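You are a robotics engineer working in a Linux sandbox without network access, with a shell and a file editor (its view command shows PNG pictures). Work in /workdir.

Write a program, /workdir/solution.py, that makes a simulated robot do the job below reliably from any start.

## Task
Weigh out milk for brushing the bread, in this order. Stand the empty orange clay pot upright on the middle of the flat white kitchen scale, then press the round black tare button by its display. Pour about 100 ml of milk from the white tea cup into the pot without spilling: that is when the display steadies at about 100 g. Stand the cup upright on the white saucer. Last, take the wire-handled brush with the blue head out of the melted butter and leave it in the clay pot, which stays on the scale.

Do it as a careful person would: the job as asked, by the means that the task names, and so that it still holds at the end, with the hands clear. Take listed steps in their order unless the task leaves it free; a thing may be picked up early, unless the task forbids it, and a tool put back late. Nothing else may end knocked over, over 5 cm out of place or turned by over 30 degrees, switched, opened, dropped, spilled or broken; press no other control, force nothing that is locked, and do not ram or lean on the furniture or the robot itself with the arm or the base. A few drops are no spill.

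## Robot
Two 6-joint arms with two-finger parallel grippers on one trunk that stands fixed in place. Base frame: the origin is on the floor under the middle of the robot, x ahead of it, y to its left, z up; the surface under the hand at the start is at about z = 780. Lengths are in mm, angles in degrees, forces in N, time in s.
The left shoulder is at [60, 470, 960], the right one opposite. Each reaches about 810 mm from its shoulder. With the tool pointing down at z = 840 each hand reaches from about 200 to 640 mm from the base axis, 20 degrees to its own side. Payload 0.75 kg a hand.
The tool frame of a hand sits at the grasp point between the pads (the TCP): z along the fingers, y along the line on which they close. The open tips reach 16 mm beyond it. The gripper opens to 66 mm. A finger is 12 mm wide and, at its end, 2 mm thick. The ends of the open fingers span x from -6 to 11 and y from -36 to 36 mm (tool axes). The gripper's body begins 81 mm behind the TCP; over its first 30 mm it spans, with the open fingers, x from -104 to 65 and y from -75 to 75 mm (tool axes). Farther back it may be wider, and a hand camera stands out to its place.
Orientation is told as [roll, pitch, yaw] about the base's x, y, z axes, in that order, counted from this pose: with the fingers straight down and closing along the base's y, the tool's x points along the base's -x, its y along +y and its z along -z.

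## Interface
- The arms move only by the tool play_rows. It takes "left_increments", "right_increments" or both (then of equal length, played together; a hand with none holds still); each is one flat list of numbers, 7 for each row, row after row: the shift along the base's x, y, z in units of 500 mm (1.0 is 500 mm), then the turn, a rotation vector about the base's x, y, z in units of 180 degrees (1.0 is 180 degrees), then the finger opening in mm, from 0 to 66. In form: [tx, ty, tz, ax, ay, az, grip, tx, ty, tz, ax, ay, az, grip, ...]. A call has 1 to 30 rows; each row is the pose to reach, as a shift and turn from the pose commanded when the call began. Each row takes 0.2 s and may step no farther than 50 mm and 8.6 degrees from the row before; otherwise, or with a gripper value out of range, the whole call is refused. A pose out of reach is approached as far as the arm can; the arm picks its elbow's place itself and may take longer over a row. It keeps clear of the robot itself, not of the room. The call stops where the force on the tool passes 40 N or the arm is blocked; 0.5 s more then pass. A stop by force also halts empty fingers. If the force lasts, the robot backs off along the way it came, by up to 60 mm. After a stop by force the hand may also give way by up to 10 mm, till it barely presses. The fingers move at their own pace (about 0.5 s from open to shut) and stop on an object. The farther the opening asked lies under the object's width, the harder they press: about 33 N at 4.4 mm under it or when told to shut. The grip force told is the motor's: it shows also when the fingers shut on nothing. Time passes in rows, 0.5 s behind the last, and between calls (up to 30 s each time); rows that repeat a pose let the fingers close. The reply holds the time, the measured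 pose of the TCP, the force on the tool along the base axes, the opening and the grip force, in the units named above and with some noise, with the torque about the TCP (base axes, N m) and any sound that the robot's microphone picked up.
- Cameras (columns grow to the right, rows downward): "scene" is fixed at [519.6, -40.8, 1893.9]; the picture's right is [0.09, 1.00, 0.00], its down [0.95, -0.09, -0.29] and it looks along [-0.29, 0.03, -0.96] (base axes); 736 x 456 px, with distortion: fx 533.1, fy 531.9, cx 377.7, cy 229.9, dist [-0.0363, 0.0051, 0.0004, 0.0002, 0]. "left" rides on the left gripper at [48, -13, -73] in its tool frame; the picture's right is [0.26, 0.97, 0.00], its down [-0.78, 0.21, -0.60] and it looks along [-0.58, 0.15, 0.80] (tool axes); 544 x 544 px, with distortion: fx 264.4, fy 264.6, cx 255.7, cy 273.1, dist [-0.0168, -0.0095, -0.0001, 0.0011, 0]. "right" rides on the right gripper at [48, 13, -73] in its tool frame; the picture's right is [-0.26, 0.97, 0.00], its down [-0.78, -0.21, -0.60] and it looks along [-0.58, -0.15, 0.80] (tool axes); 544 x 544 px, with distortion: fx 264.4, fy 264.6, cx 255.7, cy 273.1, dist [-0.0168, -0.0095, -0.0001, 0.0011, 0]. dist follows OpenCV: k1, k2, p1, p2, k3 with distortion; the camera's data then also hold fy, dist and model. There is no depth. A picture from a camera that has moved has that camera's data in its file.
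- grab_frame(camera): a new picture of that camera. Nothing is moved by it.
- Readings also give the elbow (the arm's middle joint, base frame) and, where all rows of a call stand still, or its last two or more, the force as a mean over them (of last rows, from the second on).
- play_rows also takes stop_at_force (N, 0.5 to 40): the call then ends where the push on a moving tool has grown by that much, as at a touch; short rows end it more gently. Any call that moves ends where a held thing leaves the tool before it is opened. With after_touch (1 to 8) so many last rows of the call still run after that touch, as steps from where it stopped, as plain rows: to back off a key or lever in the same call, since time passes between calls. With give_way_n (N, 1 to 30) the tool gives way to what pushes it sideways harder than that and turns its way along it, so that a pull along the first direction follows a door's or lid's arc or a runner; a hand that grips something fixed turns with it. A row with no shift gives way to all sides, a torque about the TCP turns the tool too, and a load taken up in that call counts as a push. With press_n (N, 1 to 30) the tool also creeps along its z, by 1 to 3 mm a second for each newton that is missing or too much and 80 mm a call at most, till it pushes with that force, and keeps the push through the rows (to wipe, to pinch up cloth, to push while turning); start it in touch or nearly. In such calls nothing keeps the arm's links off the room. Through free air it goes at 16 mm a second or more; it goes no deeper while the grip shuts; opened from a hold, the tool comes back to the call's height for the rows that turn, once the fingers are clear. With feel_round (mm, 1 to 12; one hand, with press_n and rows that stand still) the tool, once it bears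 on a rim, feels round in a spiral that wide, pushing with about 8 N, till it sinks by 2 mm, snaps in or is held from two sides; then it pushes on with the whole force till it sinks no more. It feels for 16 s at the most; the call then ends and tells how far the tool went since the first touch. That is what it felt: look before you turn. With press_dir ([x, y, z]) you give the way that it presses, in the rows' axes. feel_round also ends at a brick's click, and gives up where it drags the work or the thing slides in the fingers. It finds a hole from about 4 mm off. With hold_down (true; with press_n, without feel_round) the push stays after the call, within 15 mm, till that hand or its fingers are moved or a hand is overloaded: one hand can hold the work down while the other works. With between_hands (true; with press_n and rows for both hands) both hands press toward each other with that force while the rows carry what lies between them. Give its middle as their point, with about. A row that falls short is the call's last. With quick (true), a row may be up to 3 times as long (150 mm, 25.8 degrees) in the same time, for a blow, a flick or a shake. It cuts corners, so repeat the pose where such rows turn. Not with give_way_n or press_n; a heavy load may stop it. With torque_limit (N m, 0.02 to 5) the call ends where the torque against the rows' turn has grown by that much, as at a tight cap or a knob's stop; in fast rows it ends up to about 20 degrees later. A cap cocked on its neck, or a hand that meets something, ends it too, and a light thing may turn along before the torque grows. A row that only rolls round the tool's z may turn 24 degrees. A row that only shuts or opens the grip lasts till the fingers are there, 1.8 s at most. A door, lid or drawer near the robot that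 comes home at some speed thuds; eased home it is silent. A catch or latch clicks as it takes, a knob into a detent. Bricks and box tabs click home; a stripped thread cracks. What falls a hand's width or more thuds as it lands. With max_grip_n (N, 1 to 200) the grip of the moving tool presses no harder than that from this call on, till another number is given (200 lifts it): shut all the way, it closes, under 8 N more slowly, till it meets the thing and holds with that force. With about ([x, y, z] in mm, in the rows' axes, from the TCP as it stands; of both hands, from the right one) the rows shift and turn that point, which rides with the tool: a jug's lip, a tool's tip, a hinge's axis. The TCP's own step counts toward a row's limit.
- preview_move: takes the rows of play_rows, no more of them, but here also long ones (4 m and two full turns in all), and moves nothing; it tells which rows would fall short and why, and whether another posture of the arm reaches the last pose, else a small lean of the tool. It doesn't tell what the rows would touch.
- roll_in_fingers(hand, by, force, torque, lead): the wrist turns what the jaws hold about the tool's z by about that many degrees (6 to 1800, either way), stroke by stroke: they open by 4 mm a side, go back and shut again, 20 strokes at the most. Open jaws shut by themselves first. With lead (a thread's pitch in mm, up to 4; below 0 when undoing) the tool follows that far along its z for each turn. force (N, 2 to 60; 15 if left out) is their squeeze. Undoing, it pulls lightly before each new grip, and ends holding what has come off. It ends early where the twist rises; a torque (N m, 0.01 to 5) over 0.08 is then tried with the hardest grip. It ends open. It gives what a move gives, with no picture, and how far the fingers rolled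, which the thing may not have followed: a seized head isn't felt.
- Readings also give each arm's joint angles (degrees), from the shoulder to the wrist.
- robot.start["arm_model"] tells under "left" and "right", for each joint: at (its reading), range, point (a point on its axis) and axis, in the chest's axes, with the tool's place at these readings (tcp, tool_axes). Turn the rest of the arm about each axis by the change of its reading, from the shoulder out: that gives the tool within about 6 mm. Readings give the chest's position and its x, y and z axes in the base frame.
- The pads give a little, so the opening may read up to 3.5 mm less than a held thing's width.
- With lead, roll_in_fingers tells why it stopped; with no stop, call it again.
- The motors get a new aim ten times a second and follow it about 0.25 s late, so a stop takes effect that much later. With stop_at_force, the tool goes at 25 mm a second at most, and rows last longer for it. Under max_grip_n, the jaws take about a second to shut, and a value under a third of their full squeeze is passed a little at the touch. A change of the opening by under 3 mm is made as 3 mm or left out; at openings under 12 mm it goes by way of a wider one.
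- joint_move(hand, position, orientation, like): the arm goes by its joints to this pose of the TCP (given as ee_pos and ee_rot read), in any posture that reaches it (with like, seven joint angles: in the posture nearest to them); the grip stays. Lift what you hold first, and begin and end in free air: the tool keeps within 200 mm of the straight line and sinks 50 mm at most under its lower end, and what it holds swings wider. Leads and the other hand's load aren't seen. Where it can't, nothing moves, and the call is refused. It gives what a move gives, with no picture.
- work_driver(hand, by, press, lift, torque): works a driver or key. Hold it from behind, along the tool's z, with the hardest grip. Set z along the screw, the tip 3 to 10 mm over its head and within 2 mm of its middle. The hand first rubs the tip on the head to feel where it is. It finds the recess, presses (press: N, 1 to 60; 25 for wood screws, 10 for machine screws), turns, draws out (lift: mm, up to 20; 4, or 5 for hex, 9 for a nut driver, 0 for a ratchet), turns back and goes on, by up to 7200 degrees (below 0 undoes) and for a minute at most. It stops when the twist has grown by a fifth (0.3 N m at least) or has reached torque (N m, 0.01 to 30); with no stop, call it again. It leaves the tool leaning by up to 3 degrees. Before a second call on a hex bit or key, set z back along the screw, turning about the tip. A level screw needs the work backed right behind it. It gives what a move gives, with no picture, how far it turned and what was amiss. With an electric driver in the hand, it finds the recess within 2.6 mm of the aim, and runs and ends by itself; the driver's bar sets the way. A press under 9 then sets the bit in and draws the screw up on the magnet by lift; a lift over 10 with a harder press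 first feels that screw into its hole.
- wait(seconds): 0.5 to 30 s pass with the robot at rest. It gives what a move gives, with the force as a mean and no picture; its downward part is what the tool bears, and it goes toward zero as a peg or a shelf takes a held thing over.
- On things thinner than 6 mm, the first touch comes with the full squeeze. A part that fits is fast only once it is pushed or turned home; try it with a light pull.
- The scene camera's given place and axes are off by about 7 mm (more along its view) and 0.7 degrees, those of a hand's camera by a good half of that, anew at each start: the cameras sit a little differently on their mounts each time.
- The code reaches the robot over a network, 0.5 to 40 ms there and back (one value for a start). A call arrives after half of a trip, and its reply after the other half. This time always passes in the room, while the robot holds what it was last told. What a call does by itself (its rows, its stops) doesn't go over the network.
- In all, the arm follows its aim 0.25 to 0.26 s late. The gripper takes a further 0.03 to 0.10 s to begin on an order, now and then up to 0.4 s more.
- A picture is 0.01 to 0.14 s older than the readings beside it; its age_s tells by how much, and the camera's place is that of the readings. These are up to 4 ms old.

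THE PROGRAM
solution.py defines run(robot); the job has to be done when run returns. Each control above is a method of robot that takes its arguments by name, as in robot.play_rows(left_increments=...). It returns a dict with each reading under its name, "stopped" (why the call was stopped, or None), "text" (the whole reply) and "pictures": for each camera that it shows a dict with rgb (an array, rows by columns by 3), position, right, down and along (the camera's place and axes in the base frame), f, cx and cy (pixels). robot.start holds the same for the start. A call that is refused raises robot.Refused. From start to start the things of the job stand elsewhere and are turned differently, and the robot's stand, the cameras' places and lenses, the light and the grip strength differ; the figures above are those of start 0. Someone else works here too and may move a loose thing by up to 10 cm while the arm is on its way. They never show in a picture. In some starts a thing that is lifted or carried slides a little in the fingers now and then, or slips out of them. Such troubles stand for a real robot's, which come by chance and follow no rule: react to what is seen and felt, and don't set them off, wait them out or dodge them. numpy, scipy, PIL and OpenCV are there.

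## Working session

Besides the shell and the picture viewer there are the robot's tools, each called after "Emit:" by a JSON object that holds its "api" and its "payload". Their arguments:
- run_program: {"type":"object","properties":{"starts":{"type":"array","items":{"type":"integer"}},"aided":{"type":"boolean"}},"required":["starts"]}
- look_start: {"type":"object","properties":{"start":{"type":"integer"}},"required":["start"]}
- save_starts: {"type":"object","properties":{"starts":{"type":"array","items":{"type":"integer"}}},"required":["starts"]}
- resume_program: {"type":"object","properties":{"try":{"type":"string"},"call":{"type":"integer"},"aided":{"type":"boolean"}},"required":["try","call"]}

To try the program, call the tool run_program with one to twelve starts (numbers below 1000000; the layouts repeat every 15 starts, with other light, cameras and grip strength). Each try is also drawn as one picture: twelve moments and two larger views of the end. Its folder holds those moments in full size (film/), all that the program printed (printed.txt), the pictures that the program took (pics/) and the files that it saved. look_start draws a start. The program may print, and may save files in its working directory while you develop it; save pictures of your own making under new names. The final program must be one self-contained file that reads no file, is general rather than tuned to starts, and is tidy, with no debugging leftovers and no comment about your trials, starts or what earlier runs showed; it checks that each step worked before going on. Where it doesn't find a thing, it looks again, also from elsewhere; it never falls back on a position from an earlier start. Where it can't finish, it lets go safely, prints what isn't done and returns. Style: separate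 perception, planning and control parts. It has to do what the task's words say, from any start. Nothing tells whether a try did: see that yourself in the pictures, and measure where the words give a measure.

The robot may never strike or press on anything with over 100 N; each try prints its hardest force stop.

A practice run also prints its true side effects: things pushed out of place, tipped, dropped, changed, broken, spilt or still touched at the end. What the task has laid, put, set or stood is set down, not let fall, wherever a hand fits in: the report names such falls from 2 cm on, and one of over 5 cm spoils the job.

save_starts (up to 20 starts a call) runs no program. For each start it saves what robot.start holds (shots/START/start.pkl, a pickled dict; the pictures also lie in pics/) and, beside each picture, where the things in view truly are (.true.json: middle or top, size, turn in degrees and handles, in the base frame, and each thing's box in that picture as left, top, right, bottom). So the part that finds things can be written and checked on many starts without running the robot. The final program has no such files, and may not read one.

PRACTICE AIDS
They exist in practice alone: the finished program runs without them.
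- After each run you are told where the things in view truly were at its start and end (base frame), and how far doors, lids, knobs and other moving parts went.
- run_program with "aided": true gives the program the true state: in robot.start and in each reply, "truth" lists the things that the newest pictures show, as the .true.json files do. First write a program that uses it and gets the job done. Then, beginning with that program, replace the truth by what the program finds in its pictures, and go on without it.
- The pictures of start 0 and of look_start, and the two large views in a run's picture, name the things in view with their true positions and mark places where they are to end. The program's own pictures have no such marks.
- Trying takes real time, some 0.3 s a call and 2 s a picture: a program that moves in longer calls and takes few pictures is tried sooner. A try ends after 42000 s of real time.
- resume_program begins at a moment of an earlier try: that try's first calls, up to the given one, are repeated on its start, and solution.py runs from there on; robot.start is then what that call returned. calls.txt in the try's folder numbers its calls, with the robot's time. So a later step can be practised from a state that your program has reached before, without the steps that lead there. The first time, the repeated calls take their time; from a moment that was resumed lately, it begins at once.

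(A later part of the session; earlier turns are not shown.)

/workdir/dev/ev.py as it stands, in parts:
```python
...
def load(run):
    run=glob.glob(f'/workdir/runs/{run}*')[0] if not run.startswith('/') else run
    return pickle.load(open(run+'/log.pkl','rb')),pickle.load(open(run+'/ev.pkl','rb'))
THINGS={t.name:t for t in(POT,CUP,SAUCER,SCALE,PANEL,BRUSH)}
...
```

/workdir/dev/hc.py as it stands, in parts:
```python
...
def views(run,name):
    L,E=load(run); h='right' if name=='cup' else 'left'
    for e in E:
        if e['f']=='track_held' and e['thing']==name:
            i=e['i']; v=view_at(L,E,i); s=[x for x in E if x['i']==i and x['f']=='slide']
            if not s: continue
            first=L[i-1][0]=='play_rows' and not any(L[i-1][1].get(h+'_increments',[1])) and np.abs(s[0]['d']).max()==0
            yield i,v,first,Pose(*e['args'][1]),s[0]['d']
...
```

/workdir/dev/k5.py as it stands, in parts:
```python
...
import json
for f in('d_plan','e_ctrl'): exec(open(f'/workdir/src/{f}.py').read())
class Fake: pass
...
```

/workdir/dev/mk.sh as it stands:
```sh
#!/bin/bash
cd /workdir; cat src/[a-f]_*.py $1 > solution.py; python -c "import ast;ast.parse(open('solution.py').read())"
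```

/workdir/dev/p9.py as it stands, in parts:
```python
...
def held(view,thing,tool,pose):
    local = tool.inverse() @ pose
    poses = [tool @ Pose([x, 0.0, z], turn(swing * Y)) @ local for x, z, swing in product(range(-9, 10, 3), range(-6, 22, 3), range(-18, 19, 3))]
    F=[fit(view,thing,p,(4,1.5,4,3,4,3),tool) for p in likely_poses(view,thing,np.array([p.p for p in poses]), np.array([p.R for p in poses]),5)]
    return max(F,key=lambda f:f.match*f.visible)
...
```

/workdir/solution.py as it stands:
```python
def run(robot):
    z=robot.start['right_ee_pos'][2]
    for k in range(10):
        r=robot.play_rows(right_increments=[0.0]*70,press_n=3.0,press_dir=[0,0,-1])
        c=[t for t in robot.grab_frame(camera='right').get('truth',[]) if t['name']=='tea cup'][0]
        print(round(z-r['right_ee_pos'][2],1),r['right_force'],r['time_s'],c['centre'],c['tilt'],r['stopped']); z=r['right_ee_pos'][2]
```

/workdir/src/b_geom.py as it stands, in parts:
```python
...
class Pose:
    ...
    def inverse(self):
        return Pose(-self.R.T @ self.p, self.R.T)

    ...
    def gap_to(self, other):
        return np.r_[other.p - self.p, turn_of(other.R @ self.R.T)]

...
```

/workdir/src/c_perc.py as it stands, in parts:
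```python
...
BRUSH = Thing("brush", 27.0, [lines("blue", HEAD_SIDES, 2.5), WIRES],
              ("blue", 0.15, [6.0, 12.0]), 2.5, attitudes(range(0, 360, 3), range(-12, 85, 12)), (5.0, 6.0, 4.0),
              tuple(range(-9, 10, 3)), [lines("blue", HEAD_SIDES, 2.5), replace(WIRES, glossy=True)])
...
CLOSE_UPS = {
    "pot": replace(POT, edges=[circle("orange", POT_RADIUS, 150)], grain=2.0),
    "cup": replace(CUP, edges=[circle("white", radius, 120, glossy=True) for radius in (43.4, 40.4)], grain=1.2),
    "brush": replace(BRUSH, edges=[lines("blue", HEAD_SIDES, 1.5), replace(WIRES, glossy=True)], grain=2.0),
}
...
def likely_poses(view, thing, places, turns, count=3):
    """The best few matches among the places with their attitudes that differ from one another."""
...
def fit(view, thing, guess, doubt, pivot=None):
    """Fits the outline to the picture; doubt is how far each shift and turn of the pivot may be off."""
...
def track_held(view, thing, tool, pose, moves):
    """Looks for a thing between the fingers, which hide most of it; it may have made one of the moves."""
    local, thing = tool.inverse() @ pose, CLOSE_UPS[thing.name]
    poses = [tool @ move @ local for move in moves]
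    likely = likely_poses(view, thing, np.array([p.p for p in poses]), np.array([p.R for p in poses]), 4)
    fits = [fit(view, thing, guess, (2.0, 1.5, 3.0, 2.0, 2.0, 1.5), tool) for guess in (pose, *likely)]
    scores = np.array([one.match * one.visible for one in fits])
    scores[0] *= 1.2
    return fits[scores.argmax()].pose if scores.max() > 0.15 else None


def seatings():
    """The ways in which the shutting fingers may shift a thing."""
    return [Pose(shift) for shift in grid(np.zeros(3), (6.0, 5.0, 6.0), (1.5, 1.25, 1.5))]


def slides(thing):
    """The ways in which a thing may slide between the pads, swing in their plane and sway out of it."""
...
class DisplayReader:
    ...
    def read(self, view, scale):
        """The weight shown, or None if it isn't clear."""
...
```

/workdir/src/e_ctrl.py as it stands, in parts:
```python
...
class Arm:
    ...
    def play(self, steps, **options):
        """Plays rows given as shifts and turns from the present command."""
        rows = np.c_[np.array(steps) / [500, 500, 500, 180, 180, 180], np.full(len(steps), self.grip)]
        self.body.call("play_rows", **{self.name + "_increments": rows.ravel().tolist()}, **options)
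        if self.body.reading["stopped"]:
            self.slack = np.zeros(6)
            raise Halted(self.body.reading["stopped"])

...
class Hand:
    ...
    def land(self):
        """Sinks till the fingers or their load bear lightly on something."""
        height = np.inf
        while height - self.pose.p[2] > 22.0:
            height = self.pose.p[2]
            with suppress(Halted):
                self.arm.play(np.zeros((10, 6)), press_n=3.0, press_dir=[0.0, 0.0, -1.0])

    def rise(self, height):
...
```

View /workdir/view/a.png

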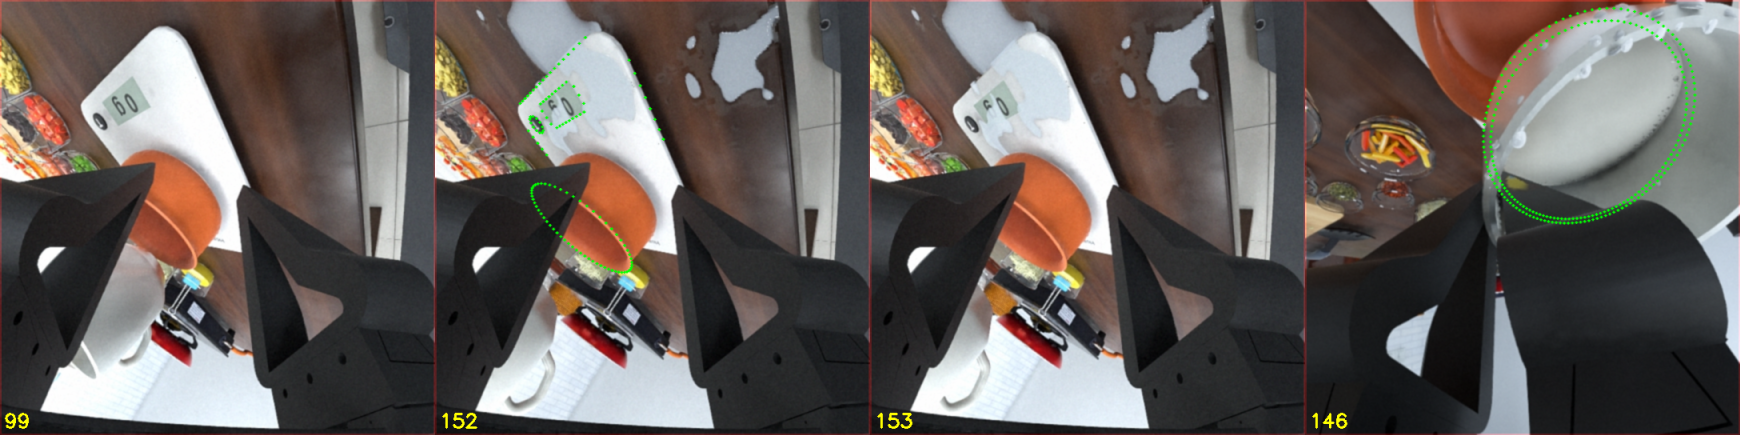

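```bash
cd /workdir && python - <<'E'
def sub(f,a,b):
    p='/workdir/src/'+f; s=open(p).read(); assert s.count(a)==1,(f,a,s.count(a)); open(p,'w').write(s.replace(a,b))
sub('c_perc.py','''    local, thing = tool.inverse() @ pose, CLOSE_UPS[thing.name]
    poses = [tool @ move @ local for move in moves]
    likely = likely_poses(view, thing, np.array([p.p for p in poses]), np.array([p.R for p in poses]), 4)
    fits = [fit(view, thing, guess, (2.0, 1.5, 3.0, 2.0, 2.0, 1.5), tool) for guess in (pose, *likely)]
    scores = np.array([one.match * one.visible for one in fits])
''','''    def pinched(candidate):
        """A vessel's rim has to lie well behind the fingertips, or it wouldn't be held."""
        return thing is BRUSH or candidate.inverse()(tool(16.0 * Z))[2] < -6.0

    local, close_up = tool.inverse() @ pose, CLOSE_UPS[thing.name]
    poses = [pose, *filter(pinched, (tool @ move @ local for move in moves))]
    likely = likely_poses(view, close_up, np.array([p.p for p in poses]), np.array([p.R for p in poses]), 4)
    fits = [fit(view, close_up, guess, (2.0, 1.5, 3.0, 2.0, 2.0, 1.5), tool) for guess in (pose, *likely)]
    scores = np.array([one.match * one.visible * pinched(one.pose) for one in fits])
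''')
sub('e_ctrl.py','''        while height - self.pose.p[2] > 22.0:
            height = self.pose.p[2]
            with suppress(Halted):
                self.arm.play(np.zeros((10, 6)), press_n=3.0, press_dir=[0.0, 0.0, -1.0])
''','''        while height - self.pose.p[2] > 3.0:
            height = self.pose.p[2]
            with suppress(Halted):
                self.arm.play(np.zeros((15, 6)), press_n=3.0, press_dir=[0.0, 0.0, -1.0])
''')
E
cd dev && cat > hc3.py <<'E'
# replays the real tracker as a chain, prints the large errors
from hc import *
def job(a):
    run,name=a; th=THINGS[name]; out=[]; hold=None
    for i,v,first,p0,d in views(run,name):
        tool=v.tool
        if first or hold is None:
            r=track_held(v,th,tool,p0,seatings()) or p0; h0=hold=r.inverse()@tool; continue
        pose=tool@hold.inverse(); r=track_held(v,th,tool,pose,slides(th))
        if r and np.linalg.norm(pose.gap_to(r))>4: hold=r.inverse()@tool
        mid=np.array([0,0,-41.5 if name=='cup' else -30.])
        out.append((run[14:],i,d,hold.inverse()(mid)-h0.inverse()(mid),np.linalg.norm(hold.p-h0.p),r is not None))
    return out
if __name__=='__main__':
    runs=[r for p in sys.argv[1:] for r in sorted(glob.glob('/workdir/runs/'+p))]
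    for name in('cup','pot'):
        R=[x for o in Pool(2).imap(job,[(r,name) for r in runs]) for x in o]
        e=np.array([x[3]-x[2] for x in R]); print(name,len(R),'lost',sum(not x[5] for x in R),'sd',e.std(0),'max',np.abs(e).max(0))
        for x in R:
            if abs(x[3][2]-x[2][2])>6.5 or x[4]>9: print(x[0],x[1],'true',x[2],'seen',x[3],'slide %.0f'%x[4])
E
OMP_NUM_THREADS=1 timeout 575 python hc3.py '01[6-9]*' '02[01]*' '041*'
```

```text
cup 613 lost 0 sd [  4.0   3.2   2.3] max [ 16.0  10.5   7.3]
017_start6 116 true [  9.7   4.4  15.6] seen [  4.7  -1.3  14.6] slide 13
017_start6 120 true [ 10.1   4.7  14.6] seen [  4.7  -1.3  14.6] slide 13
020_start24 141 true [  3.6   0.9  23.7] seen [  3.8  -0.1  22.3] slide 22
020_start24 143 true [  4.1   0.9  23.2] seen [  3.8  -0.1  22.3] slide 22
020_start24 147 true [  1.6  -0.6  24.5] seen [  3.8  -0.1  22.3] slide 22
020_start24 215 true [  1.8   4.5  11.0] seen [  2.0  -0.2  10.7] slide 9
020_start24 218 true [  0.3   3.8  10.9] seen [  2.0  -0.2  10.7] slide 9
020_start24 221 true [ -0.4   3.0  11.2] seen [  2.0  -0.2  10.7] slide 9
020_start24 225 true [  0.1   2.9  11.6] seen [  2.0  -0.2  10.7] slide 9
021_start101 112 true [  4.7  -1.4   6.2] seen [ -4.9   2.7  -1.0] slide 2
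021_start101 114 true [  3.7  -2.5   6.1] seen [ -4.9   2.7  -1.0] slide 2
021_start101 116 true [  4.5  -2.6   6.1] seen [ -4.9   2.7  -1.0] slide 2
021_start101 122 true [  5.3   0.1   5.5] seen [ -4.9   2.7  -1.0] slide 2
041_start120 75 true [  5.7  -1.0  19.6] seen [  6.0  -0.2  18.2] slide 18
041_start120 77 true [  6.1  -0.6  20.0] seen [  6.0  -0.2  18.2] slide 18
041_start120 82 true [  4.9  -1.2  20.0] seen [  6.0  -0.2  18.2] slide 18
pot 228 lost 0 sd [  1.1   1.0   1.7] max [  5.7   5.7  11.6]
041_start114 35 true [  0.9   0.4  -0.0] seen [ -0.9  -3.1  -6.7] slide 3
041_start114 37 true [  1.0   0.2   1.1] seen [ -4.7  -3.2  -6.3] slide 3
041_start114 39 true [  1.0   1.0   1.1] seen [  1.1  -4.7 -10.6] slide 6
041_start114 45 true [  1.0   0.3   0.8] seen [  1.1  -4.7 -10.6] slide 6
```

```bash
cd /workdir && dev/mk.sh dev/tail.py && cd dev && (OMP_NUM_THREADS=1 timeout 500 python hb.py | tail -25)
```

```text
017_start6 #194 slid 47 err 3 tilt err -1 tip err -4  0.6s
017_start6 #196 slid 48 err 3 tilt err 1 tip err -5  0.5s
017_start6 #198 slid 49 err 2 tilt err 0 tip err -4  0.5s
017_start6 #200 slid 51 err 3 tilt err 0 tip err -2  0.6s
017_start6 #202 slid 51 err 6 tilt err 1 tip err 2  0.5s
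017_start6 #209 slid 51 err 6 tilt err 2 tip err 1  0.5s
023_start107 #98 slid 24 err 11 tilt err 5 tip err -15  0.5s
023_start107 #100 slid 24 err 11 tilt err 5 tip err -15  0.6s
023_start107 #102 slid 24 err 11 tilt err 6 tip err -15  0.5s
023_start107 #104 slid 25 err 11 tilt err 5 tip err -15  0.5s
023_start107 #106 slid 25 err 10 tilt err -6 tip err 9  0.5s
023_start107 #108 slid 26 err 10 tilt err -6 tip err 9  0.5s
023_start107 #111 slid 26 err 10 tilt err -1 tip err 5  0.5s
023_start107 #115 slid 26 err 10 tilt err -0 tip err 5  0.5s
024_start107 #17 slid 12 err 5 tilt err -2 tip err 7  0.5s
calm n 223 mean [  1.8  -2.4   5.1] sd [  1.7   1.8   4.4] max [  7.8   6.5  31.2]
```

Emit:
{"api": "run_program", "payload": {"starts": [114,116,124,125,126,127,128,129,130,131,132,133], "aided": true}}

```text
start 114: the program ran to its end; ended at 296 s after 182 calls; force stops 0; side effects: none; picture: runs/043_start114/film.png
truly, at the start (base frame, mm): clay pot middle [343.0, 259.0, 812.0], turned -110.0 degrees; kitchen scale pan top [410.0, -32.0, 798.0], turned 0.0 degrees; kitchen scale tare button middle [465.0, -136.0, 799.0], slid to -0.0 (shut 0.0, open 2.0); tea cup middle [371.0, -226.0, 823.0], turned -12.0 degrees; saucer top [348.0, -450.0, 784.0], turned -138.0 degrees; basting brush middle [559.0, 200.0, 831.0], turned 44.0 degrees; kitchen scale middle [410.0, -50.0, 789.0], turned 0.0 degrees; melted butter bowl middle [530.0, 170.0, 802.0], turned -90.0 degrees; bell pepper strip middle [554.0, 8.0, 811.0], turned 83.0 degrees; bell pepper strip middle [562.0, 25.0, 808.0], turned 56.0 degrees; bell pepper strip middle [563.0, -14.0, 805.0], turned -47.0 degrees; bell pepper strip middle [568.0, 8.0, 805.0], turned 66.0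 degrees; bell pepper strip middle [582.0, 12.0, 809.0], turned -106.0 degrees; bell pepper strip middle [589.0, 25.0, 804.0], turned -176.0 degrees; bell pepper strip middle [586.0, -8.0, 801.0], turned 20.0 degrees; bell pepper strip middle [587.0, 1.0, 804.0], turned -173.0 degrees
truly, at the end (base frame, mm): clay pot middle [404.0, -37.0, 830.0], turned -124.0 degrees; kitchen scale pan top [410.0, -32.0, 798.0], turned 0.0 degrees; kitchen scale tare button middle [465.0, -136.0, 799.0], slid to -0.0 (shut 0.0, open 2.0); tea cup middle [367.0, -451.0, 827.0], turned 16.0 degrees; saucer top [348.0, -450.0, 784.0], turned -138.0 degrees; basting brush middle [445.0, -22.0, 853.0], turned 18.0 degrees; saucer middle [348.0, -450.0, 788.0], turned -138.0 degrees
truly, parts that move: kitchen scale tare button slides from 0 (shut) to 2 (open) mm: -0 at the start, -0 to 2 on the way, -0 at the end
The display steadied at 99 g.

start 116: the program ran to its end; ended at 297 s after 181 calls; force stops 0; side effects: none; picture: runs/043_start116/film.png
truly, at the start (base frame, mm): clay pot middle [340.0, 267.0, 812.0], turned 155.0 degrees; kitchen scale pan top [360.0, -32.0, 798.0], turned 0.0 degrees; kitchen scale tare button middle [415.0, -136.0, 799.0], slid to -0.0 (shut 0.0, open 2.0); tea cup middle [396.0, -247.0, 823.0], turned -13.0 degrees; saucer top [360.0, -489.0, 784.0], turned -80.0 degrees; basting brush middle [509.0, 200.0, 831.0], turned 44.0 degrees; kitchen scale middle [360.0, -50.0, 789.0], turned 0.0 degrees; bell pepper strip middle [504.0, 8.0, 811.0], turned 83.0 degrees; bell pepper strip middle [513.0, -14.0, 805.0], turned -47.0 degrees; bell pepper strip middle [511.0, 13.0, 803.0], turned -111.0 degrees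; bell pepper strip middle [518.0, 7.0, 805.0], turned 66.0 degrees; bell pepper strip middle [512.0, 25.0, 808.0], turned 56.0 degrees; bell pepper strip middle [521.0, -4.0, 800.0], turned 109.0 degrees; melted butter bowl middle [480.0, 170.0, 802.0], turned -90.0 degrees; bell pepper strip middle [532.0, 12.0, 809.0], turned -106.0 degrees; bell pepper strip middle [536.0, -8.0, 801.0], turned 20.0 degrees
truly, at the end (base frame, mm): clay pot middle [358.0, -37.0, 830.0], turned 156.0 degrees; kitchen scale pan top [360.0, -32.0, 798.0], turned 0.0 degrees; kitchen scale tare button middle [415.0, -136.0, 799.0], slid to -0.0 (shut 0.0, open 2.0); tea cup middle [382.0, -483.0, 827.0], turned 24.0 degrees; saucer top [360.0, -489.0, 784.0], turned -80.0 degrees; basting brush middle [372.0, 0.0, 852.0], turned 68.0 degrees; saucer middle [360.0, -489.0, 788.0], turned -80.0 degrees
truly, parts that move: kitchen scale tare button slides from 0 (shut) to 2 (open) mm: -0 at the start, -0 to 1.5 on the way, -0 at the end
The display steadied at 97 g.

start 124: the program ran to its end; ended at 337 s after 204 calls; force stops 0; side effects: none; picture: runs/043_start124/film.png
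truly, at the start (base frame, mm): clay pot middle [344.0, 230.0, 812.0], turned 173.0 degrees; kitchen scale pan top [360.0, 18.0, 798.0], turned 0.0 degrees; kitchen scale tare button middle [415.0, -86.0, 799.0], slid to -0.0 (shut 0.0, open 2.0); tea cup middle [266.0, -193.0, 823.0], turned -3.0 degrees; saucer top [265.0, -472.0, 784.0], turned 21.0 degrees; basting brush middle [509.0, 250.0, 831.0], turned 44.0 degrees; kitchen scale middle [360.0, 0.0, 789.0], turned 0.0 degrees; melted butter bowl middle [480.0, 220.0, 802.0], turned -90.0 degrees; parsley sprig middle [548.0, -40.0, 794.0], turned -103.0 degrees; parsley sprig middle [555.0, -57.0, 796.0], turned -53.0 degrees; parsley sprig middle [567.0, -49.0, 802.0], turned -27.0 degrees; sweetcorn bowl middle [555.0, -206.0, 799.0], turned -90.0 degrees; diced tomato bowl middle [571.0, -128.0, 799.0], turned -90.0 degrees; parsley sprig middle [555.0, -37.0, 793.0], turned -105.0 degrees; parsley sprig middle [577.0, -65.0, 798.0], turned 14.0 degrees; parsley bowl middle [571.0, -43.0, 799.0], turned -90.0 degrees
truly, at the end (base frame, mm): clay pot middle [360.0, 11.0, 830.0], turned 174.0 degrees; kitchen scale pan top [360.0, 18.0, 798.0], turned 0.0 degrees; kitchen scale tare button middle [415.0, -86.0, 799.0], slid to -0.0 (shut 0.0, open 2.0); tea cup middle [284.0, -469.0, 827.0], turned 13.0 degrees; saucer top [265.0, -472.0, 784.0], turned 21.0 degrees; basting brush middle [380.0, 44.0, 851.0], turned 60.0 degrees; saucer middle [265.0, -472.0, 788.0], turned 21.0 degrees
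truly, parts that move: kitchen scale tare button slides from 0 (shut) to 2 (open) mm: -0 at the start, -0 to 0.8 on the way, -0 at the end
Trying again: the pot slid far in the fingers.
The display steadied at 99 g.

start 125: the program ran to its end; ended at 284 s after 173 calls; force stops 0; side effects: none; picture: runs/043_start125/film.png
truly, at the start (base frame, mm): clay pot middle [301.0, 193.0, 812.0], turned -90.0 degrees; kitchen scale pan top [360.0, 18.0, 798.0], turned 0.0 degrees; kitchen scale tare button middle [415.0, -86.0, 799.0], slid to -0.0 (shut 0.0, open 2.0); tea cup middle [394.0, -197.0, 823.0], turned -5.0 degrees; saucer top [264.0, -372.0, 784.0], turned 8.0 degrees; basting brush middle [509.0, 250.0, 831.0], turned 44.0 degrees; kitchen scale middle [360.0, 0.0, 789.0], turned 0.0 degrees; parsley sprig middle [555.0, -57.0, 796.0], turned -53.0 degrees; bell pepper strip middle [513.0, 36.0, 805.0], turned -47.0 degrees; parsley sprig middle [548.0, -40.0, 794.0], turned -103.0 degrees; bell pepper strip middle [504.0, 58.0, 811.0], turned 83.0 degrees; sweetcorn bowl middle [555.0, -206.0, 799.0], turned -90.0 degrees; parsley sprig middle [567.0, -49.0, 802.0], turned -27.0 degrees; diced tomato bowl middle [571.0, -128.0, 799.0], turned -90.0 degrees; parsley sprig middle [555.0, -37.0, 793.0], turned -105.0 degrees; parsley sprig middle [577.0, -65.0, 798.0], turned 14.0 degrees
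truly, at the end (base frame, mm): clay pot middle [359.0, 14.0, 830.0], turned -90.0 degrees; kitchen scale pan top [360.0, 18.0, 798.0], turned 0.0 degrees; kitchen scale tare button middle [415.0, -86.0, 799.0], slid to -0.0 (shut 0.0, open 2.0); tea cup middle [281.0, -373.0, 827.0], turned 5.0 degrees; saucer top [264.0, -372.0, 784.0], turned 8.0 degrees; basting brush middle [366.0, 53.0, 851.0], turned 77.0 degrees; saucer middle [264.0, -372.0, 788.0], turned 8.0 degrees
truly, parts that move: kitchen scale tare button slides from 0 (shut) to 2 (open) mm: -0 at the start, -0 to 2 on the way, -0 at the end
The display steadied at 103 g.

start 126: the program ran to its end; ended at 295 s after 177 calls; force stops 0; side effects: none; picture: runs/043_start126/film.png
truly, at the start (base frame, mm): clay pot middle [307.0, 181.0, 812.0], turned 65.0 degrees; kitchen scale pan top [360.0, -32.0, 798.0], turned 0.0 degrees; kitchen scale tare button middle [415.0, -136.0, 799.0], slid to -0.0 (shut 0.0, open 2.0); tea cup middle [250.0, -236.0, 823.0], turned -13.0 degrees; saucer top [405.0, -383.0, 784.0], turned 1.0 degrees; basting brush middle [509.0, 200.0, 831.0], turned 44.0 degrees; kitchen scale middle [360.0, -50.0, 789.0], turned 0.0 degrees; melted butter bowl middle [480.0, 170.0, 802.0], turned -90.0 degrees; bell pepper strip middle [504.0, 8.0, 811.0], turned 83.0 degrees; bell pepper strip middle [512.0, 25.0, 808.0], turned 56.0 degrees; bell pepper strip middle [513.0, -14.0, 805.0], turned -47.0 degrees; bell pepper strip middle [511.0, 13.0, 803.0], turned -111.0 degrees; bell pepper strip middle [518.0, 7.0, 805.0], turned 66.0 degrees; bell pepper strip middle [521.0, -4.0, 800.0], turned 109.0 degrees; bell pepper strip middle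 [532.0, 12.0, 809.0], turned -106.0 degrees; bell pepper strip middle [539.0, 25.0, 804.0], turned -176.0 degrees
truly, at the end (base frame, mm): clay pot middle [364.0, -41.0, 830.0], turned 66.0 degrees; kitchen scale pan top [360.0, -32.0, 798.0], turned 0.0 degrees; kitchen scale tare button middle [415.0, -136.0, 799.0], slid to -0.0 (shut 0.0, open 2.0); tea cup middle [425.0, -374.0, 827.0], turned 23.0 degrees; saucer top [405.0, -383.0, 784.0], turned 1.0 degrees; basting brush middle [336.0, -71.0, 853.0], turned -136.0 degrees; saucer middle [405.0, -383.0, 788.0], turned 1.0 degrees; bread slice middle [626.0, -426.0, 813.0]
truly, parts that move: kitchen scale tare button slides from 0 (shut) to 2 (open) mm: -0 at the start, -0 to 1 on the way, -0 at the end
The display steadied at 101 g.

start 127: the program ran to its end; ended at 288 s after 173 calls; force stops 0; side effects: none; picture: runs/043_start127/film.png
truly, at the start (base frame, mm): clay pot middle [276.0, 179.0, 812.0], turned -151.0 degrees; kitchen scale pan top [360.0, -32.0, 798.0], turned 0.0 degrees; kitchen scale tare button middle [415.0, -136.0, 799.0], slid to -0.0 (shut 0.0, open 2.0); tea cup middle [307.0, -257.0, 823.0], turned 13.0 degrees; saucer top [380.0, -444.0, 784.0], turned -136.0 degrees; basting brush middle [509.0, 200.0, 831.0], turned 44.0 degrees; melted butter bowl middle [480.0, 170.0, 802.0], turned -90.0 degrees; kitchen scale middle [360.0, -50.0, 789.0], turned 0.0 degrees; bell pepper strip middle [504.0, 8.0, 811.0], turned 83.0 degrees; bell pepper strip middle [512.0, 25.0, 808.0], turned 56.0 degrees; bell pepper strip middle [518.0, 8.0, 805.0], turned 66.0 degrees; bell pepper strip middle [532.0, 12.0, 809.0], turned -106.0 degrees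; bell pepper strip middle [513.0, -14.0, 805.0], turned -47.0 degrees; bell pepper strip middle [539.0, 25.0, 804.0], turned -176.0 degrees; bell pepper strip middle [537.0, 1.0, 804.0], turned -173.0 degrees; bell pepper strip middle [537.0, 9.0, 800.0], turned 117.0 degrees
truly, at the end (base frame, mm): clay pot middle [361.0, -39.0, 830.0], turned -150.0 degrees; kitchen scale pan top [360.0, -32.0, 798.0], turned 0.0 degrees; kitchen scale tare button middle [415.0, -136.0, 799.0], slid to -0.0 (shut 0.0, open 2.0); tea cup middle [396.0, -436.0, 827.0], turned 30.0 degrees; saucer top [380.0, -444.0, 784.0], turned -136.0 degrees; basting brush middle [337.0, -73.0, 852.0], turned -124.0 degrees; saucer middle [380.0, -444.0, 788.0], turned -136.0 degrees; bread slice middle [626.0, -426.0, 813.0]
truly, parts that move: kitchen scale tare button slides from 0 (shut) to 2 (open) mm: -0 at the start, -0 to 1.6 on the way, -0 at the end
The display steadied at 98 g.

start 128: the program ran to its end; ended at 305 s after 192 calls; force stops 0; side effects: none; picture: runs/043_start128/film.png
truly, at the start (base frame, mm): clay pot middle [346.0, 249.0, 812.0], turned -59.0 degrees; kitchen scale pan top [410.0, 18.0, 798.0], turned 0.0 degrees; kitchen scale tare button middle [465.0, -86.0, 799.0], slid to -0.0 (shut 0.0, open 2.0); tea cup middle [384.0, -179.0, 823.0], turned 170.0 degrees; saucer top [408.0, -448.0, 784.0], turned -58.0 degrees; basting brush middle [559.0, 250.0, 831.0], turned 44.0 degrees; kitchen scale middle [410.0, 0.0, 789.0], turned 0.0 degrees; parsley sprig middle [605.0, -57.0, 796.0], turned -53.0 degrees; bell pepper strip middle [597.0, 30.0, 802.0], turned 28.0 degrees; melted butter bowl middle [530.0,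 220.0, 802.0], turned -90.0 degrees; bell pepper bowl middle [585.0, 54.0, 799.0], turned -90.0 degrees; parsley sprig middle [617.0, -49.0, 802.0], turned -27.0 degrees; parsley sprig middle [616.0, -24.0, 797.0], turned -170.0 degrees; parsley bowl middle [621.0, -43.0, 799.0], turned -90.0 degrees; parsley sprig middle [627.0, -65.0, 798.0], turned 14.0 degrees; parsley sprig middle [628.0, -38.0, 800.0], turned 133.0 degrees
truly, at the end (base frame, mm): clay pot middle [412.0, 14.0, 830.0], turned -59.0 degrees; kitchen scale pan top [410.0, 18.0, 798.0], turned 0.0 degrees; kitchen scale tare button middle [465.0, -86.0, 799.0], slid to -0.0 (shut 0.0, open 2.0); tea cup middle [427.0, -442.0, 827.0], turned 26.0 degrees; saucer top [408.0, -448.0, 784.0], turned -58.0 degrees; basting brush middle [445.0, -5.0, 850.0], turned -27.0 degrees; saucer middle [408.0, -448.0, 788.0], turned -58.0 degrees
truly, parts that move: kitchen scale tare button slides from 0 (shut) to 2 (open) mm: -0 at the start, -0 to 0.6 on the way, -0 at the end
The display steadied at 107 g.

start 129: the program ran to its end; ended at 304 s after 185 calls; force stops 0; side effects: none; picture: runs/043_start129/film.png
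truly, at the start (base frame, mm): clay pot middle [343.0, 259.0, 812.0], turned -110.0 degrees; kitchen scale pan top [410.0, -32.0, 798.0], turned 0.0 degrees; kitchen scale tare button middle [465.0, -136.0, 799.0], slid to -0.0 (shut 0.0, open 2.0); tea cup middle [371.0, -226.0, 823.0], turned -12.0 degrees; saucer top [348.0, -450.0, 784.0], turned -138.0 degrees; basting brush middle [559.0, 200.0, 831.0], turned 44.0 degrees; kitchen scale middle [410.0, -50.0, 789.0], turned 0.0 degrees; bell pepper strip middle [554.0, 8.0, 811.0], turned 83.0 degrees; bell pepper strip middle [562.0, 25.0, 808.0], turned 56.0 degrees; bell pepper strip middle [568.0, 7.0, 805.0], turned 66.0 degrees; bell pepper strip middle [582.0, 12.0, 809.0], turned -106.0 degrees; bell pepper strip middle [586.0, -8.0, 801.0], turned 20.0 degrees; bell pepper bowl middle [585.0, 4.0, 799.0], turned -90.0 degrees; bell pepper strip middle [587.0, 9.0, 800.0], turned 117.0 degrees; bell pepper strip middle [597.0, -20.0, 802.0], turned 28.0 degrees; bell pepper strip middle [598.0, 4.0, 809.0], turned -63.0 degrees
truly, at the end (base frame, mm): clay pot middle [401.0, -39.0, 830.0], turned -131.0 degrees; kitchen scale pan top [410.0, -32.0, 798.0], turned 0.0 degrees; kitchen scale tare button middle [465.0, -136.0, 799.0], slid to -0.0 (shut 0.0, open 2.0); tea cup middle [370.0, -447.0, 827.0], turned 18.0 degrees; saucer top [348.0, -450.0, 784.0], turned -138.0 degrees; basting brush middle [441.0, -44.0, 852.0], turned -11.0 degrees; saucer middle [348.0, -450.0, 788.0], turned -138.0 degrees
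truly, parts that move: kitchen scale tare button slides from 0 (shut) to 2 (open) mm: -0 at the start, -0 to 0.9 on the way, -0 at the end
The display steadied at 99 g.

start 130: the program ran to its end; ended at 295 s after 178 calls; force stops 0; side effects: none; picture: runs/043_start130/film.png
truly, at the start (base frame, mm): clay pot middle [262.0, 251.0, 812.0], turned 54.0 degrees; kitchen scale pan top [360.0, 18.0, 798.0], turned 0.0 degrees; kitchen scale tare button middle [415.0, -86.0, 799.0], slid to -0.0 (shut 0.0, open 2.0); tea cup middle [372.0, -198.0, 823.0], turned -76.0 degrees; saucer top [309.0, -394.0, 784.0], turned -84.0 degrees; basting brush middle [509.0, 250.0, 831.0], turned 44.0 degrees; kitchen scale middle [360.0, 0.0, 789.0], turned 0.0 degrees; bell pepper strip middle [504.0, 58.0, 811.0], turned 83.0 degrees; bell pepper strip middle [513.0, 36.0, 805.0], turned -47.0 degrees; bell pepper strip middle [512.0, 75.0, 808.0], turned 56.0 degrees; bell pepper strip middle [518.0, 57.0, 805.0], turned 66.0 degrees; bell pepper strip middle [521.0, 46.0, 800.0], turned 109.0 degrees; melted butter bowl middle [480.0, 220.0, 802.0], turned -90.0 degrees; bell pepper strip middle [532.0, 62.0, 809.0], turned -106.0 degrees; bell pepper strip middle [536.0, 42.0, 801.0], turned 20.0 degrees; bell pepper strip middle [537.0, 51.0, 804.0], turned -173.0 degrees
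truly, at the end (base frame, mm): clay pot middle [363.0, 12.0, 830.0], turned 58.0 degrees; kitchen scale pan top [360.0, 18.0, 798.0], turned 0.0 degrees; kitchen scale tare button middle [415.0, -86.0, 799.0], slid to -0.0 (shut 0.0, open 2.0); tea cup middle [325.0, -393.0, 827.0], turned 11.0 degrees; saucer top [309.0, -394.0, 784.0], turned -84.0 degrees; basting brush middle [395.0, 36.0, 852.0], turned 36.0 degrees; saucer middle [309.0, -394.0, 788.0], turned -84.0 degrees
truly, parts that move: kitchen scale tare button slides from 0 (shut) to 2 (open) mm: -0 at the start, -0 to 2 on the way, -0 at the end
The display steadied at 94 g.

start 131: the program ran to its end; ended at 306 s after 186 calls; force stops 0; side effects: none; picture: runs/043_start131/film.png
truly, at the start (base frame, mm): clay pot middle [340.0, 267.0, 812.0], turned 155.0 degrees; kitchen scale pan top [360.0, -32.0, 798.0], turned 0.0 degrees; kitchen scale tare button middle [415.0, -136.0, 799.0], slid to -0.0 (shut 0.0, open 2.0); tea cup middle [396.0, -247.0, 823.0], turned -13.0 degrees; saucer top [360.0, -489.0, 784.0], turned -80.0 degrees; basting brush middle [509.0, 200.0, 831.0], turned 44.0 degrees; kitchen scale middle [360.0, -50.0, 789.0], turned 0.0 degrees; melted butter bowl middle [480.0, 170.0, 802.0], turned -90.0 degrees; bell pepper strip middle [504.0, 8.0, 811.0], turned 83.0 degrees; bell pepper strip middle [513.0, -14.0, 805.0], turned -47.0 degrees; bell pepper strip middle [512.0, 25.0, 808.0], turned 56.0 degrees; bell pepper strip middle [518.0, 7.0, 805.0], turned 66.0 degrees; bell pepper strip middle [521.0, -4.0, 800.0], turned 109.0 degrees; bell pepper strip middle [532.0, 12.0, 809.0], turned -106.0 degrees; bell pepper strip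 middle [537.0, 1.0, 804.0], turned -173.0 degrees; bell pepper strip middle [536.0, -8.0, 801.0], turned 20.0 degrees
truly, at the end (base frame, mm): clay pot middle [360.0, -38.0, 830.0], turned 159.0 degrees; kitchen scale pan top [360.0, -32.0, 798.0], turned 0.0 degrees; kitchen scale tare button middle [415.0, -136.0, 799.0], slid to -0.0 (shut 0.0, open 2.0); tea cup middle [379.0, -481.0, 827.0], turned 27.0 degrees; saucer top [360.0, -489.0, 784.0], turned -80.0 degrees; basting brush middle [362.0, 2.0, 852.0], turned 86.0 degrees; saucer middle [360.0, -489.0, 788.0], turned -80.0 degrees
truly, parts that move: kitchen scale tare button slides from 0 (shut) to 2 (open) mm: -0 at the start, -0 to 2 on the way, -0 at the end
The display steadied at 97 g.

start 132: the program ran to its end; ended at 296 s after 180 calls; force stops 0; side effects: none; picture: runs/043_start132/film.png
truly, at the start (base frame, mm): clay pot middle [276.0, 223.0, 812.0], turned 47.0 degrees; kitchen scale pan top [360.0, -32.0, 798.0], turned 0.0 degrees; kitchen scale tare button middle [415.0, -136.0, 799.0], slid to -0.0 (shut 0.0, open 2.0); tea cup middle [274.0, -255.0, 823.0], turned -119.0 degrees; saucer top [353.0, -517.0, 784.0], turned -46.0 degrees; basting brush middle [509.0, 200.0, 831.0], turned 44.0 degrees; kitchen scale middle [360.0, -50.0, 789.0], turned 0.0 degrees; melted butter bowl middle [480.0, 170.0, 802.0], turned -90.0 degrees; parsley sprig middle [548.0, -90.0, 794.0], turned -103.0 degrees; parsley sprig middle [555.0, -107.0, 796.0], turned -53.0 degrees; parsley sprig middle [567.0, -99.0, 802.0], turned -27.0 degrees; parsley sprig middle [555.0, -87.0, 793.0], turned -105.0 degrees; parsley sprig middle [566.0, -74.0, 797.0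], turned -170.0 degrees; parsley bowl middle [571.0, -93.0, 799.0], turned -90.0 degrees; parsley sprig middle [577.0, -115.0, 798.0], turned 14.0 degrees; diced tomato bowl middle [571.0, -178.0, 799.0], turned -90.0 degrees
truly, at the end (base frame, mm): clay pot middle [361.0, -42.0, 830.0], turned 47.0 degrees; kitchen scale pan top [360.0, -32.0, 798.0], turned 0.0 degrees; kitchen scale tare button middle [415.0, -136.0, 799.0], slid to -0.0 (shut 0.0, open 2.0); tea cup middle [368.0, -507.0, 827.0], turned 46.0 degrees; saucer top [353.0, -517.0, 784.0], turned -46.0 degrees; basting brush middle [369.0, -5.0, 851.0], turned 77.0 degrees; saucer middle [353.0, -517.0, 788.0], turned -46.0 degrees; bread slice middle [626.0, -426.0, 813.0]
truly, parts that move: kitchen scale tare button slides from 0 (shut) to 2 (open) mm: -0 at the start, -0 to 1.9 on the way, -0 at the end
The display steadied at 96 g.

start 133: the program ran to its end; ended at 225 s after 134 calls; force stops 0; side effects: none; picture: runs/043_start133/film.png
truly, at the start (base frame, mm): clay pot middle [302.0, 316.0, 812.0], turned -29.0 degrees; kitchen scale pan top [360.0, 68.0, 798.0], turned 0.0 degrees; kitchen scale tare button middle [415.0, -36.0, 799.0], slid to -0.0 (shut 0.0, open 2.0); tea cup middle [338.0, -147.0, 823.0], turned -89.0 degrees; saucer top [294.0, -381.0, 784.0], turned 44.0 degrees; basting brush middle [510.0, 300.0, 831.0], turned 44.0 degrees; kitchen scale middle [360.0, 50.0, 789.0], turned 0.0 degrees; bell pepper strip middle [504.0, 108.0, 811.0], turned 83.0 degrees; bell pepper strip middle [513.0, 86.0, 805.0], turned -47.0 degrees; bell pepper strip middle [518.0, 107.0, 805.0], turned 66.0 degrees; bell pepper strip middle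 [521.0, 96.0, 800.0], turned 109.0 degrees; bell pepper strip middle [512.0, 125.0, 808.0], turned 56.0 degrees; parsley sprig middle [555.0, -7.0, 796.0], turned -53.0 degrees; bell pepper strip middle [532.0, 112.0, 809.0], turned -106.0 degrees; bell pepper strip middle [536.0, 92.0, 801.0], turned 20.0 degrees; bell pepper strip middle [537.0, 101.0, 804.0], turned -173.0 degrees
truly, at the end (base frame, mm): clay pot middle [361.0, 65.0, 830.0], turned -27.0 degrees; kitchen scale pan top [360.0, 68.0, 798.0], turned 0.0 degrees; kitchen scale tare button middle [415.0, -36.0, 799.0], slid to -0.0 (shut 0.0, open 2.0); tea cup middle [338.0, -147.0, 823.0], turned -89.0 degrees; saucer top [294.0, -381.0, 784.0], turned 44.0 degrees; basting brush middle [510.0, 300.0, 831.0], turned 44.0 degrees; saucer middle [294.0, -381.0, 788.0], turned 44.0 degrees; melted butter bowl middle [480.0, 270.0, 802.0], turned -90.0 degrees
truly, parts that move: kitchen scale tare button slides from 0 (shut) to 2 (open) mm: -0 at the start, -0 to 0.2 on the way, -0 at the end
Stopped: it didn't work out in several attempts. Not done: pressing the tare button, pouring the milk, standing the cup on the saucer, leaving the brush in the pot.
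```

```bash
cd /workdir && grep -E "touch|read |display|TEXT" runs/043_start133/dev.txt | cut -c1-170 | head -50; for r in runs/04[13]_*; do echo $(basename $r) $(grep -E " touch " $r/dev.txt | sed 's/.*touch T//' | head -2); done
```

```text
#51 t96 track scale's display err [0.4 -7.7 1.5] lean 1.3/0  0.1s
#53 t98 track scale's display err [0.9 -8.2 2.8] lean 0.9/0  0.1s
#55 t100 track scale's display err [2.1 -5.9 1.2] lean 1.7/0  0.1s
#60 t110 touch T above goal 0.4 F [2.8, 4.2, 5.5]
#64 t116 track scale's display err [1.1 -7.9 2.4] lean 0.3/0  0.1s
#64 t116 read 330  cup tilt 0 read tilt None
#66 t118 track scale's display err [0.6 -8.2 1.1] lean 1.4/0  0.1s
#68 t120 track scale's display err [2.1 -6.0 2.8] lean 0.8/0  0.1s
#75 t132 TEXT stopped in row 3 (right hand): the force on the tool changed by as much as was asked; the commanded pose now lies on the row's line, as far along as t
#75 t132 touch T above goal 24.6 F [-13.4, -16.2, -2.3]
#79 t138 track scale's display err [1.1 -8.0 1.5] lean 1.0/0  0.1s
#79 t138 read 330  cup tilt 0 read tilt None
#81 t140 track scale's display err [0.9 -8.4 -0.1] lean 1.8/0  0.1s
#83 t142 track scale's display err [2.0 -5.7 3.7] lean 1.0/0  0.1s
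#90 t154 TEXT stopped in row 7 (right hand): the force on the tool changed by as much as was asked; the commanded pose now lies on the row's line, as far along as t
#90 t154 touch T above goal 14.1 F [-13.0, -14.5, -1.7]
#94 t161 track scale's display err [0.9 -8.3 2.0] lean 1.3/0  0.1s
#94 t161 read 330  cup tilt 0 read tilt None
#96 t162 track scale's display err [0.6 -8.2 2.3] lean 0.9/0  0.1s
#98 t165 track scale's display err [1.6 -6.0 4.7] lean 0.9/0  0.1s
#103 t175 touch T above goal -0.3 F [0.5, 0.2, 4.1]
#107 t181 track scale's display err [0.9 -8.3 2.2] lean 0.8/0  0.1s
#107 t181 read 330  cup tilt 0 read tilt None
#109 t183 track scale's display err [0.7 -8.0 0.4] lean 1.6/0  0.1s
#111 t185 track scale's display err [2.2 -6.0 4.0] lean 0.6/0  0.1s
#116 t194 TEXT stopped in row 7 (right hand): the force on the tool changed by as much as was asked; the commanded pose now lies on the row's line, as far along as t
#116 t194 touch T above goal 11.5 F [-12.7, -15.5, -2.6]
#120 t200 track scale's display err [1.1 -7.9 2.7] lean 1.0/0  0.1s
#120 t200 read 330  cup tilt 0 read tilt None
#122 t202 track scale's display err [0.8 -8.0 1.7] lean 1.0/0  0.1s
#124 t204 track scale's display err [2.1 -6.2 4.9] lean 1.0/0  0.1s
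#129 t214 TEXT stopped in row 11 (right hand): the force on the tool changed by as much as was asked; the commanded pose now lies on the row's line, as far along as 
#129 t214 touch T above goal -0.4 F [-1.0, -1.9, -0.3]
#133 t221 track scale's display err [0.7 -8.1 2.3] lean 1.2/0  0.1s
#133 t221 read 330  cup tilt 0 read tilt None
041_start112 above goal 14.3 F [-5.1, -4.9, -0.2]
041_start113 above goal 17.9 F [-9.9, -10.0, -2.2] above goal 13.7 F [-8.1, -7.8, -0.2]
041_start114 above goal 14.2 F [-5.9, -5.1, -0.9]
041_start115 above goal 14.5 F [2.5, 2.5, -0.7]
041_start116 above goal 14.9 F [-6.3, -5.6, -0.4]
041_start117 above goal 13.5 F [2.4, 2.1, 2.2]
041_start118 above goal 17.1 F [3.4, 4.1, -1.7] above goal 13.7 F [-7.9, -9.0, -0.7]
041_start119 above goal 13.8 F [-4.5, -5.2, -1.7]
041_start120 above goal 14.1 F [-3.8, -4.1, 0.4]
041_start121 above goal 16.5 F [-7.8, -8.3, -0.6]
041_start122 above goal 14.9 F [-5.8, -6.2, -0.8]
041_start123 above goal 14.2 F [3.4, 3.6, 3.5]
043_start114 above goal 13.4 F [9.2, 9.0, 3.7]
043_start116 above goal 13.9 F [-2.9, -3.6, -0.5]
043_start124 above goal 15.2 F [-9.6, -8.6, -1.9]
043_start125 above goal 14.0 F [-5.5, -5.6, -0.4]
043_start126 above goal 15.0 F [-6.4, -7.0, -0.7]
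043_start127 above goal 13.8 F [-7.2, -6.7, -0.9]
043_start128 above goal 15.3 F [-9.5, -8.4, -0.5]
043_start129 above goal 14.3 F [-7.8, -6.2, -1.4]
043_start130 above goal 14.6 F [-3.9, -3.4, -0.3]
043_start131 above goal 14.2 F [-3.2, -3.9, 0.4]
043_start132 above goal 15.3 F [-3.7, -4.4, -1.5]
043_start133 above goal 0.4 F [2.8, 4.2, 5.5] above goal 24.6 F [-13.4, -16.2, -2.3]
```

```bash
cd /workdir/dev && python - <<'E'
from ev import *
L,E=load('043_start133')
idx=[i for i,(n,k,d) in enumerate(L) if 'stop_at_force' in k]
for j in idx[:3]:
  for i in range(j-3,j+2):
    n,k,d=L[i]
    if n=='play_rows': print(i,d['right_ee_pos'],d['right_ee_rot'],d['right_force'],len(k['right_increments'])//7,[l[:230] for l in d['text'].split('\n') if not l.startswith(('left','right','time','chest'))])
  print()
print([t for t in L[0][2]['truth'] if 'button' in t['name']])
E
```

```text
57 [412.2, -44.3, 848.5] [2.5, 2.7, 28.8] [-16.0, -18.5, -1.0] 10 []
58 [415.3, -42.8, 849.1] [2.0, 2.7, 28.6] [-18.1, -20.9, -0.6] 5 []
59 [415.2, -42.1, 840.8] [2.3, 2.5, 28.5] [4.0, 5.5, 5.1] 6 []
60 [414.1, -43.8, 819.6] [2.3, 2.5, 28.5] [2.8, 4.2, 5.5] 12 []
61 [416.5, -42.9, 958.9] [2.2, 2.9, 28.3] [-9.8, -9.5, -1.1] 11 []

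72 [412.7, -44.7, 846.3] [2.3, 3.4, 28.6] [-6.9, -8.4, -3.6] 5 []
73 [415.2, -42.7, 847.3] [2.3, 2.6, 28.7] [-0.7, -1.7, -4.0] 5 []
74 [415.4, -42.2, 844.5] [2.3, 2.2, 28.3] [-2.2, -2.8, 2.3] 6 []
75 [413.9, -43.5, 843.7] [2.1, 2.8, 28.3] [-13.4, -16.2, -2.3] 13 ["stopped in row 3 (right hand): the force on the tool changed by as much as was asked; the commanded pose now lies on the row's line, as far along as the tool got"]
76 [416.1, -41.6, 961.6] [2.0, 2.8, 28.5] [-20.5, -24.1, -8.6] 10 []

87 [414.0, -43.3, 847.6] [2.3, 3.0, 28.7] [7.4, 8.4, -0.2] 5 []
88 [414.1, -43.3, 846.9] [2.0, 2.8, 28.8] [7.6, 7.0, -0.6] 5 []
89 [415.4, -40.9, 844.0] [2.6, 2.1, 28.3] [-1.6, -1.1, 2.7] 6 []
90 [413.9, -44.1, 833.5] [2.2, 3.1, 28.2] [-13.0, -14.5, -1.7] 13 ["stopped in row 7 (right hand): the force on the tool changed by as much as was asked; the commanded pose now lies on the row's line, as far along as the tool got"]
91 [416.4, -42.4, 963.4] [2.2, 3.3, 28.3] [-2.1, -2.7, 1.8] 10 []

[{'name': 'kitchen scale tare button', 'centre': [415.0, -36.0, 799.0], 'handles': [[415.0, -36.0, 801.0]], 'moves': 'slides', 'axis': [0.0, 0.0, -1.0], 'now': -0.0, 'shut_open': [0.0, 2.0]}]
```

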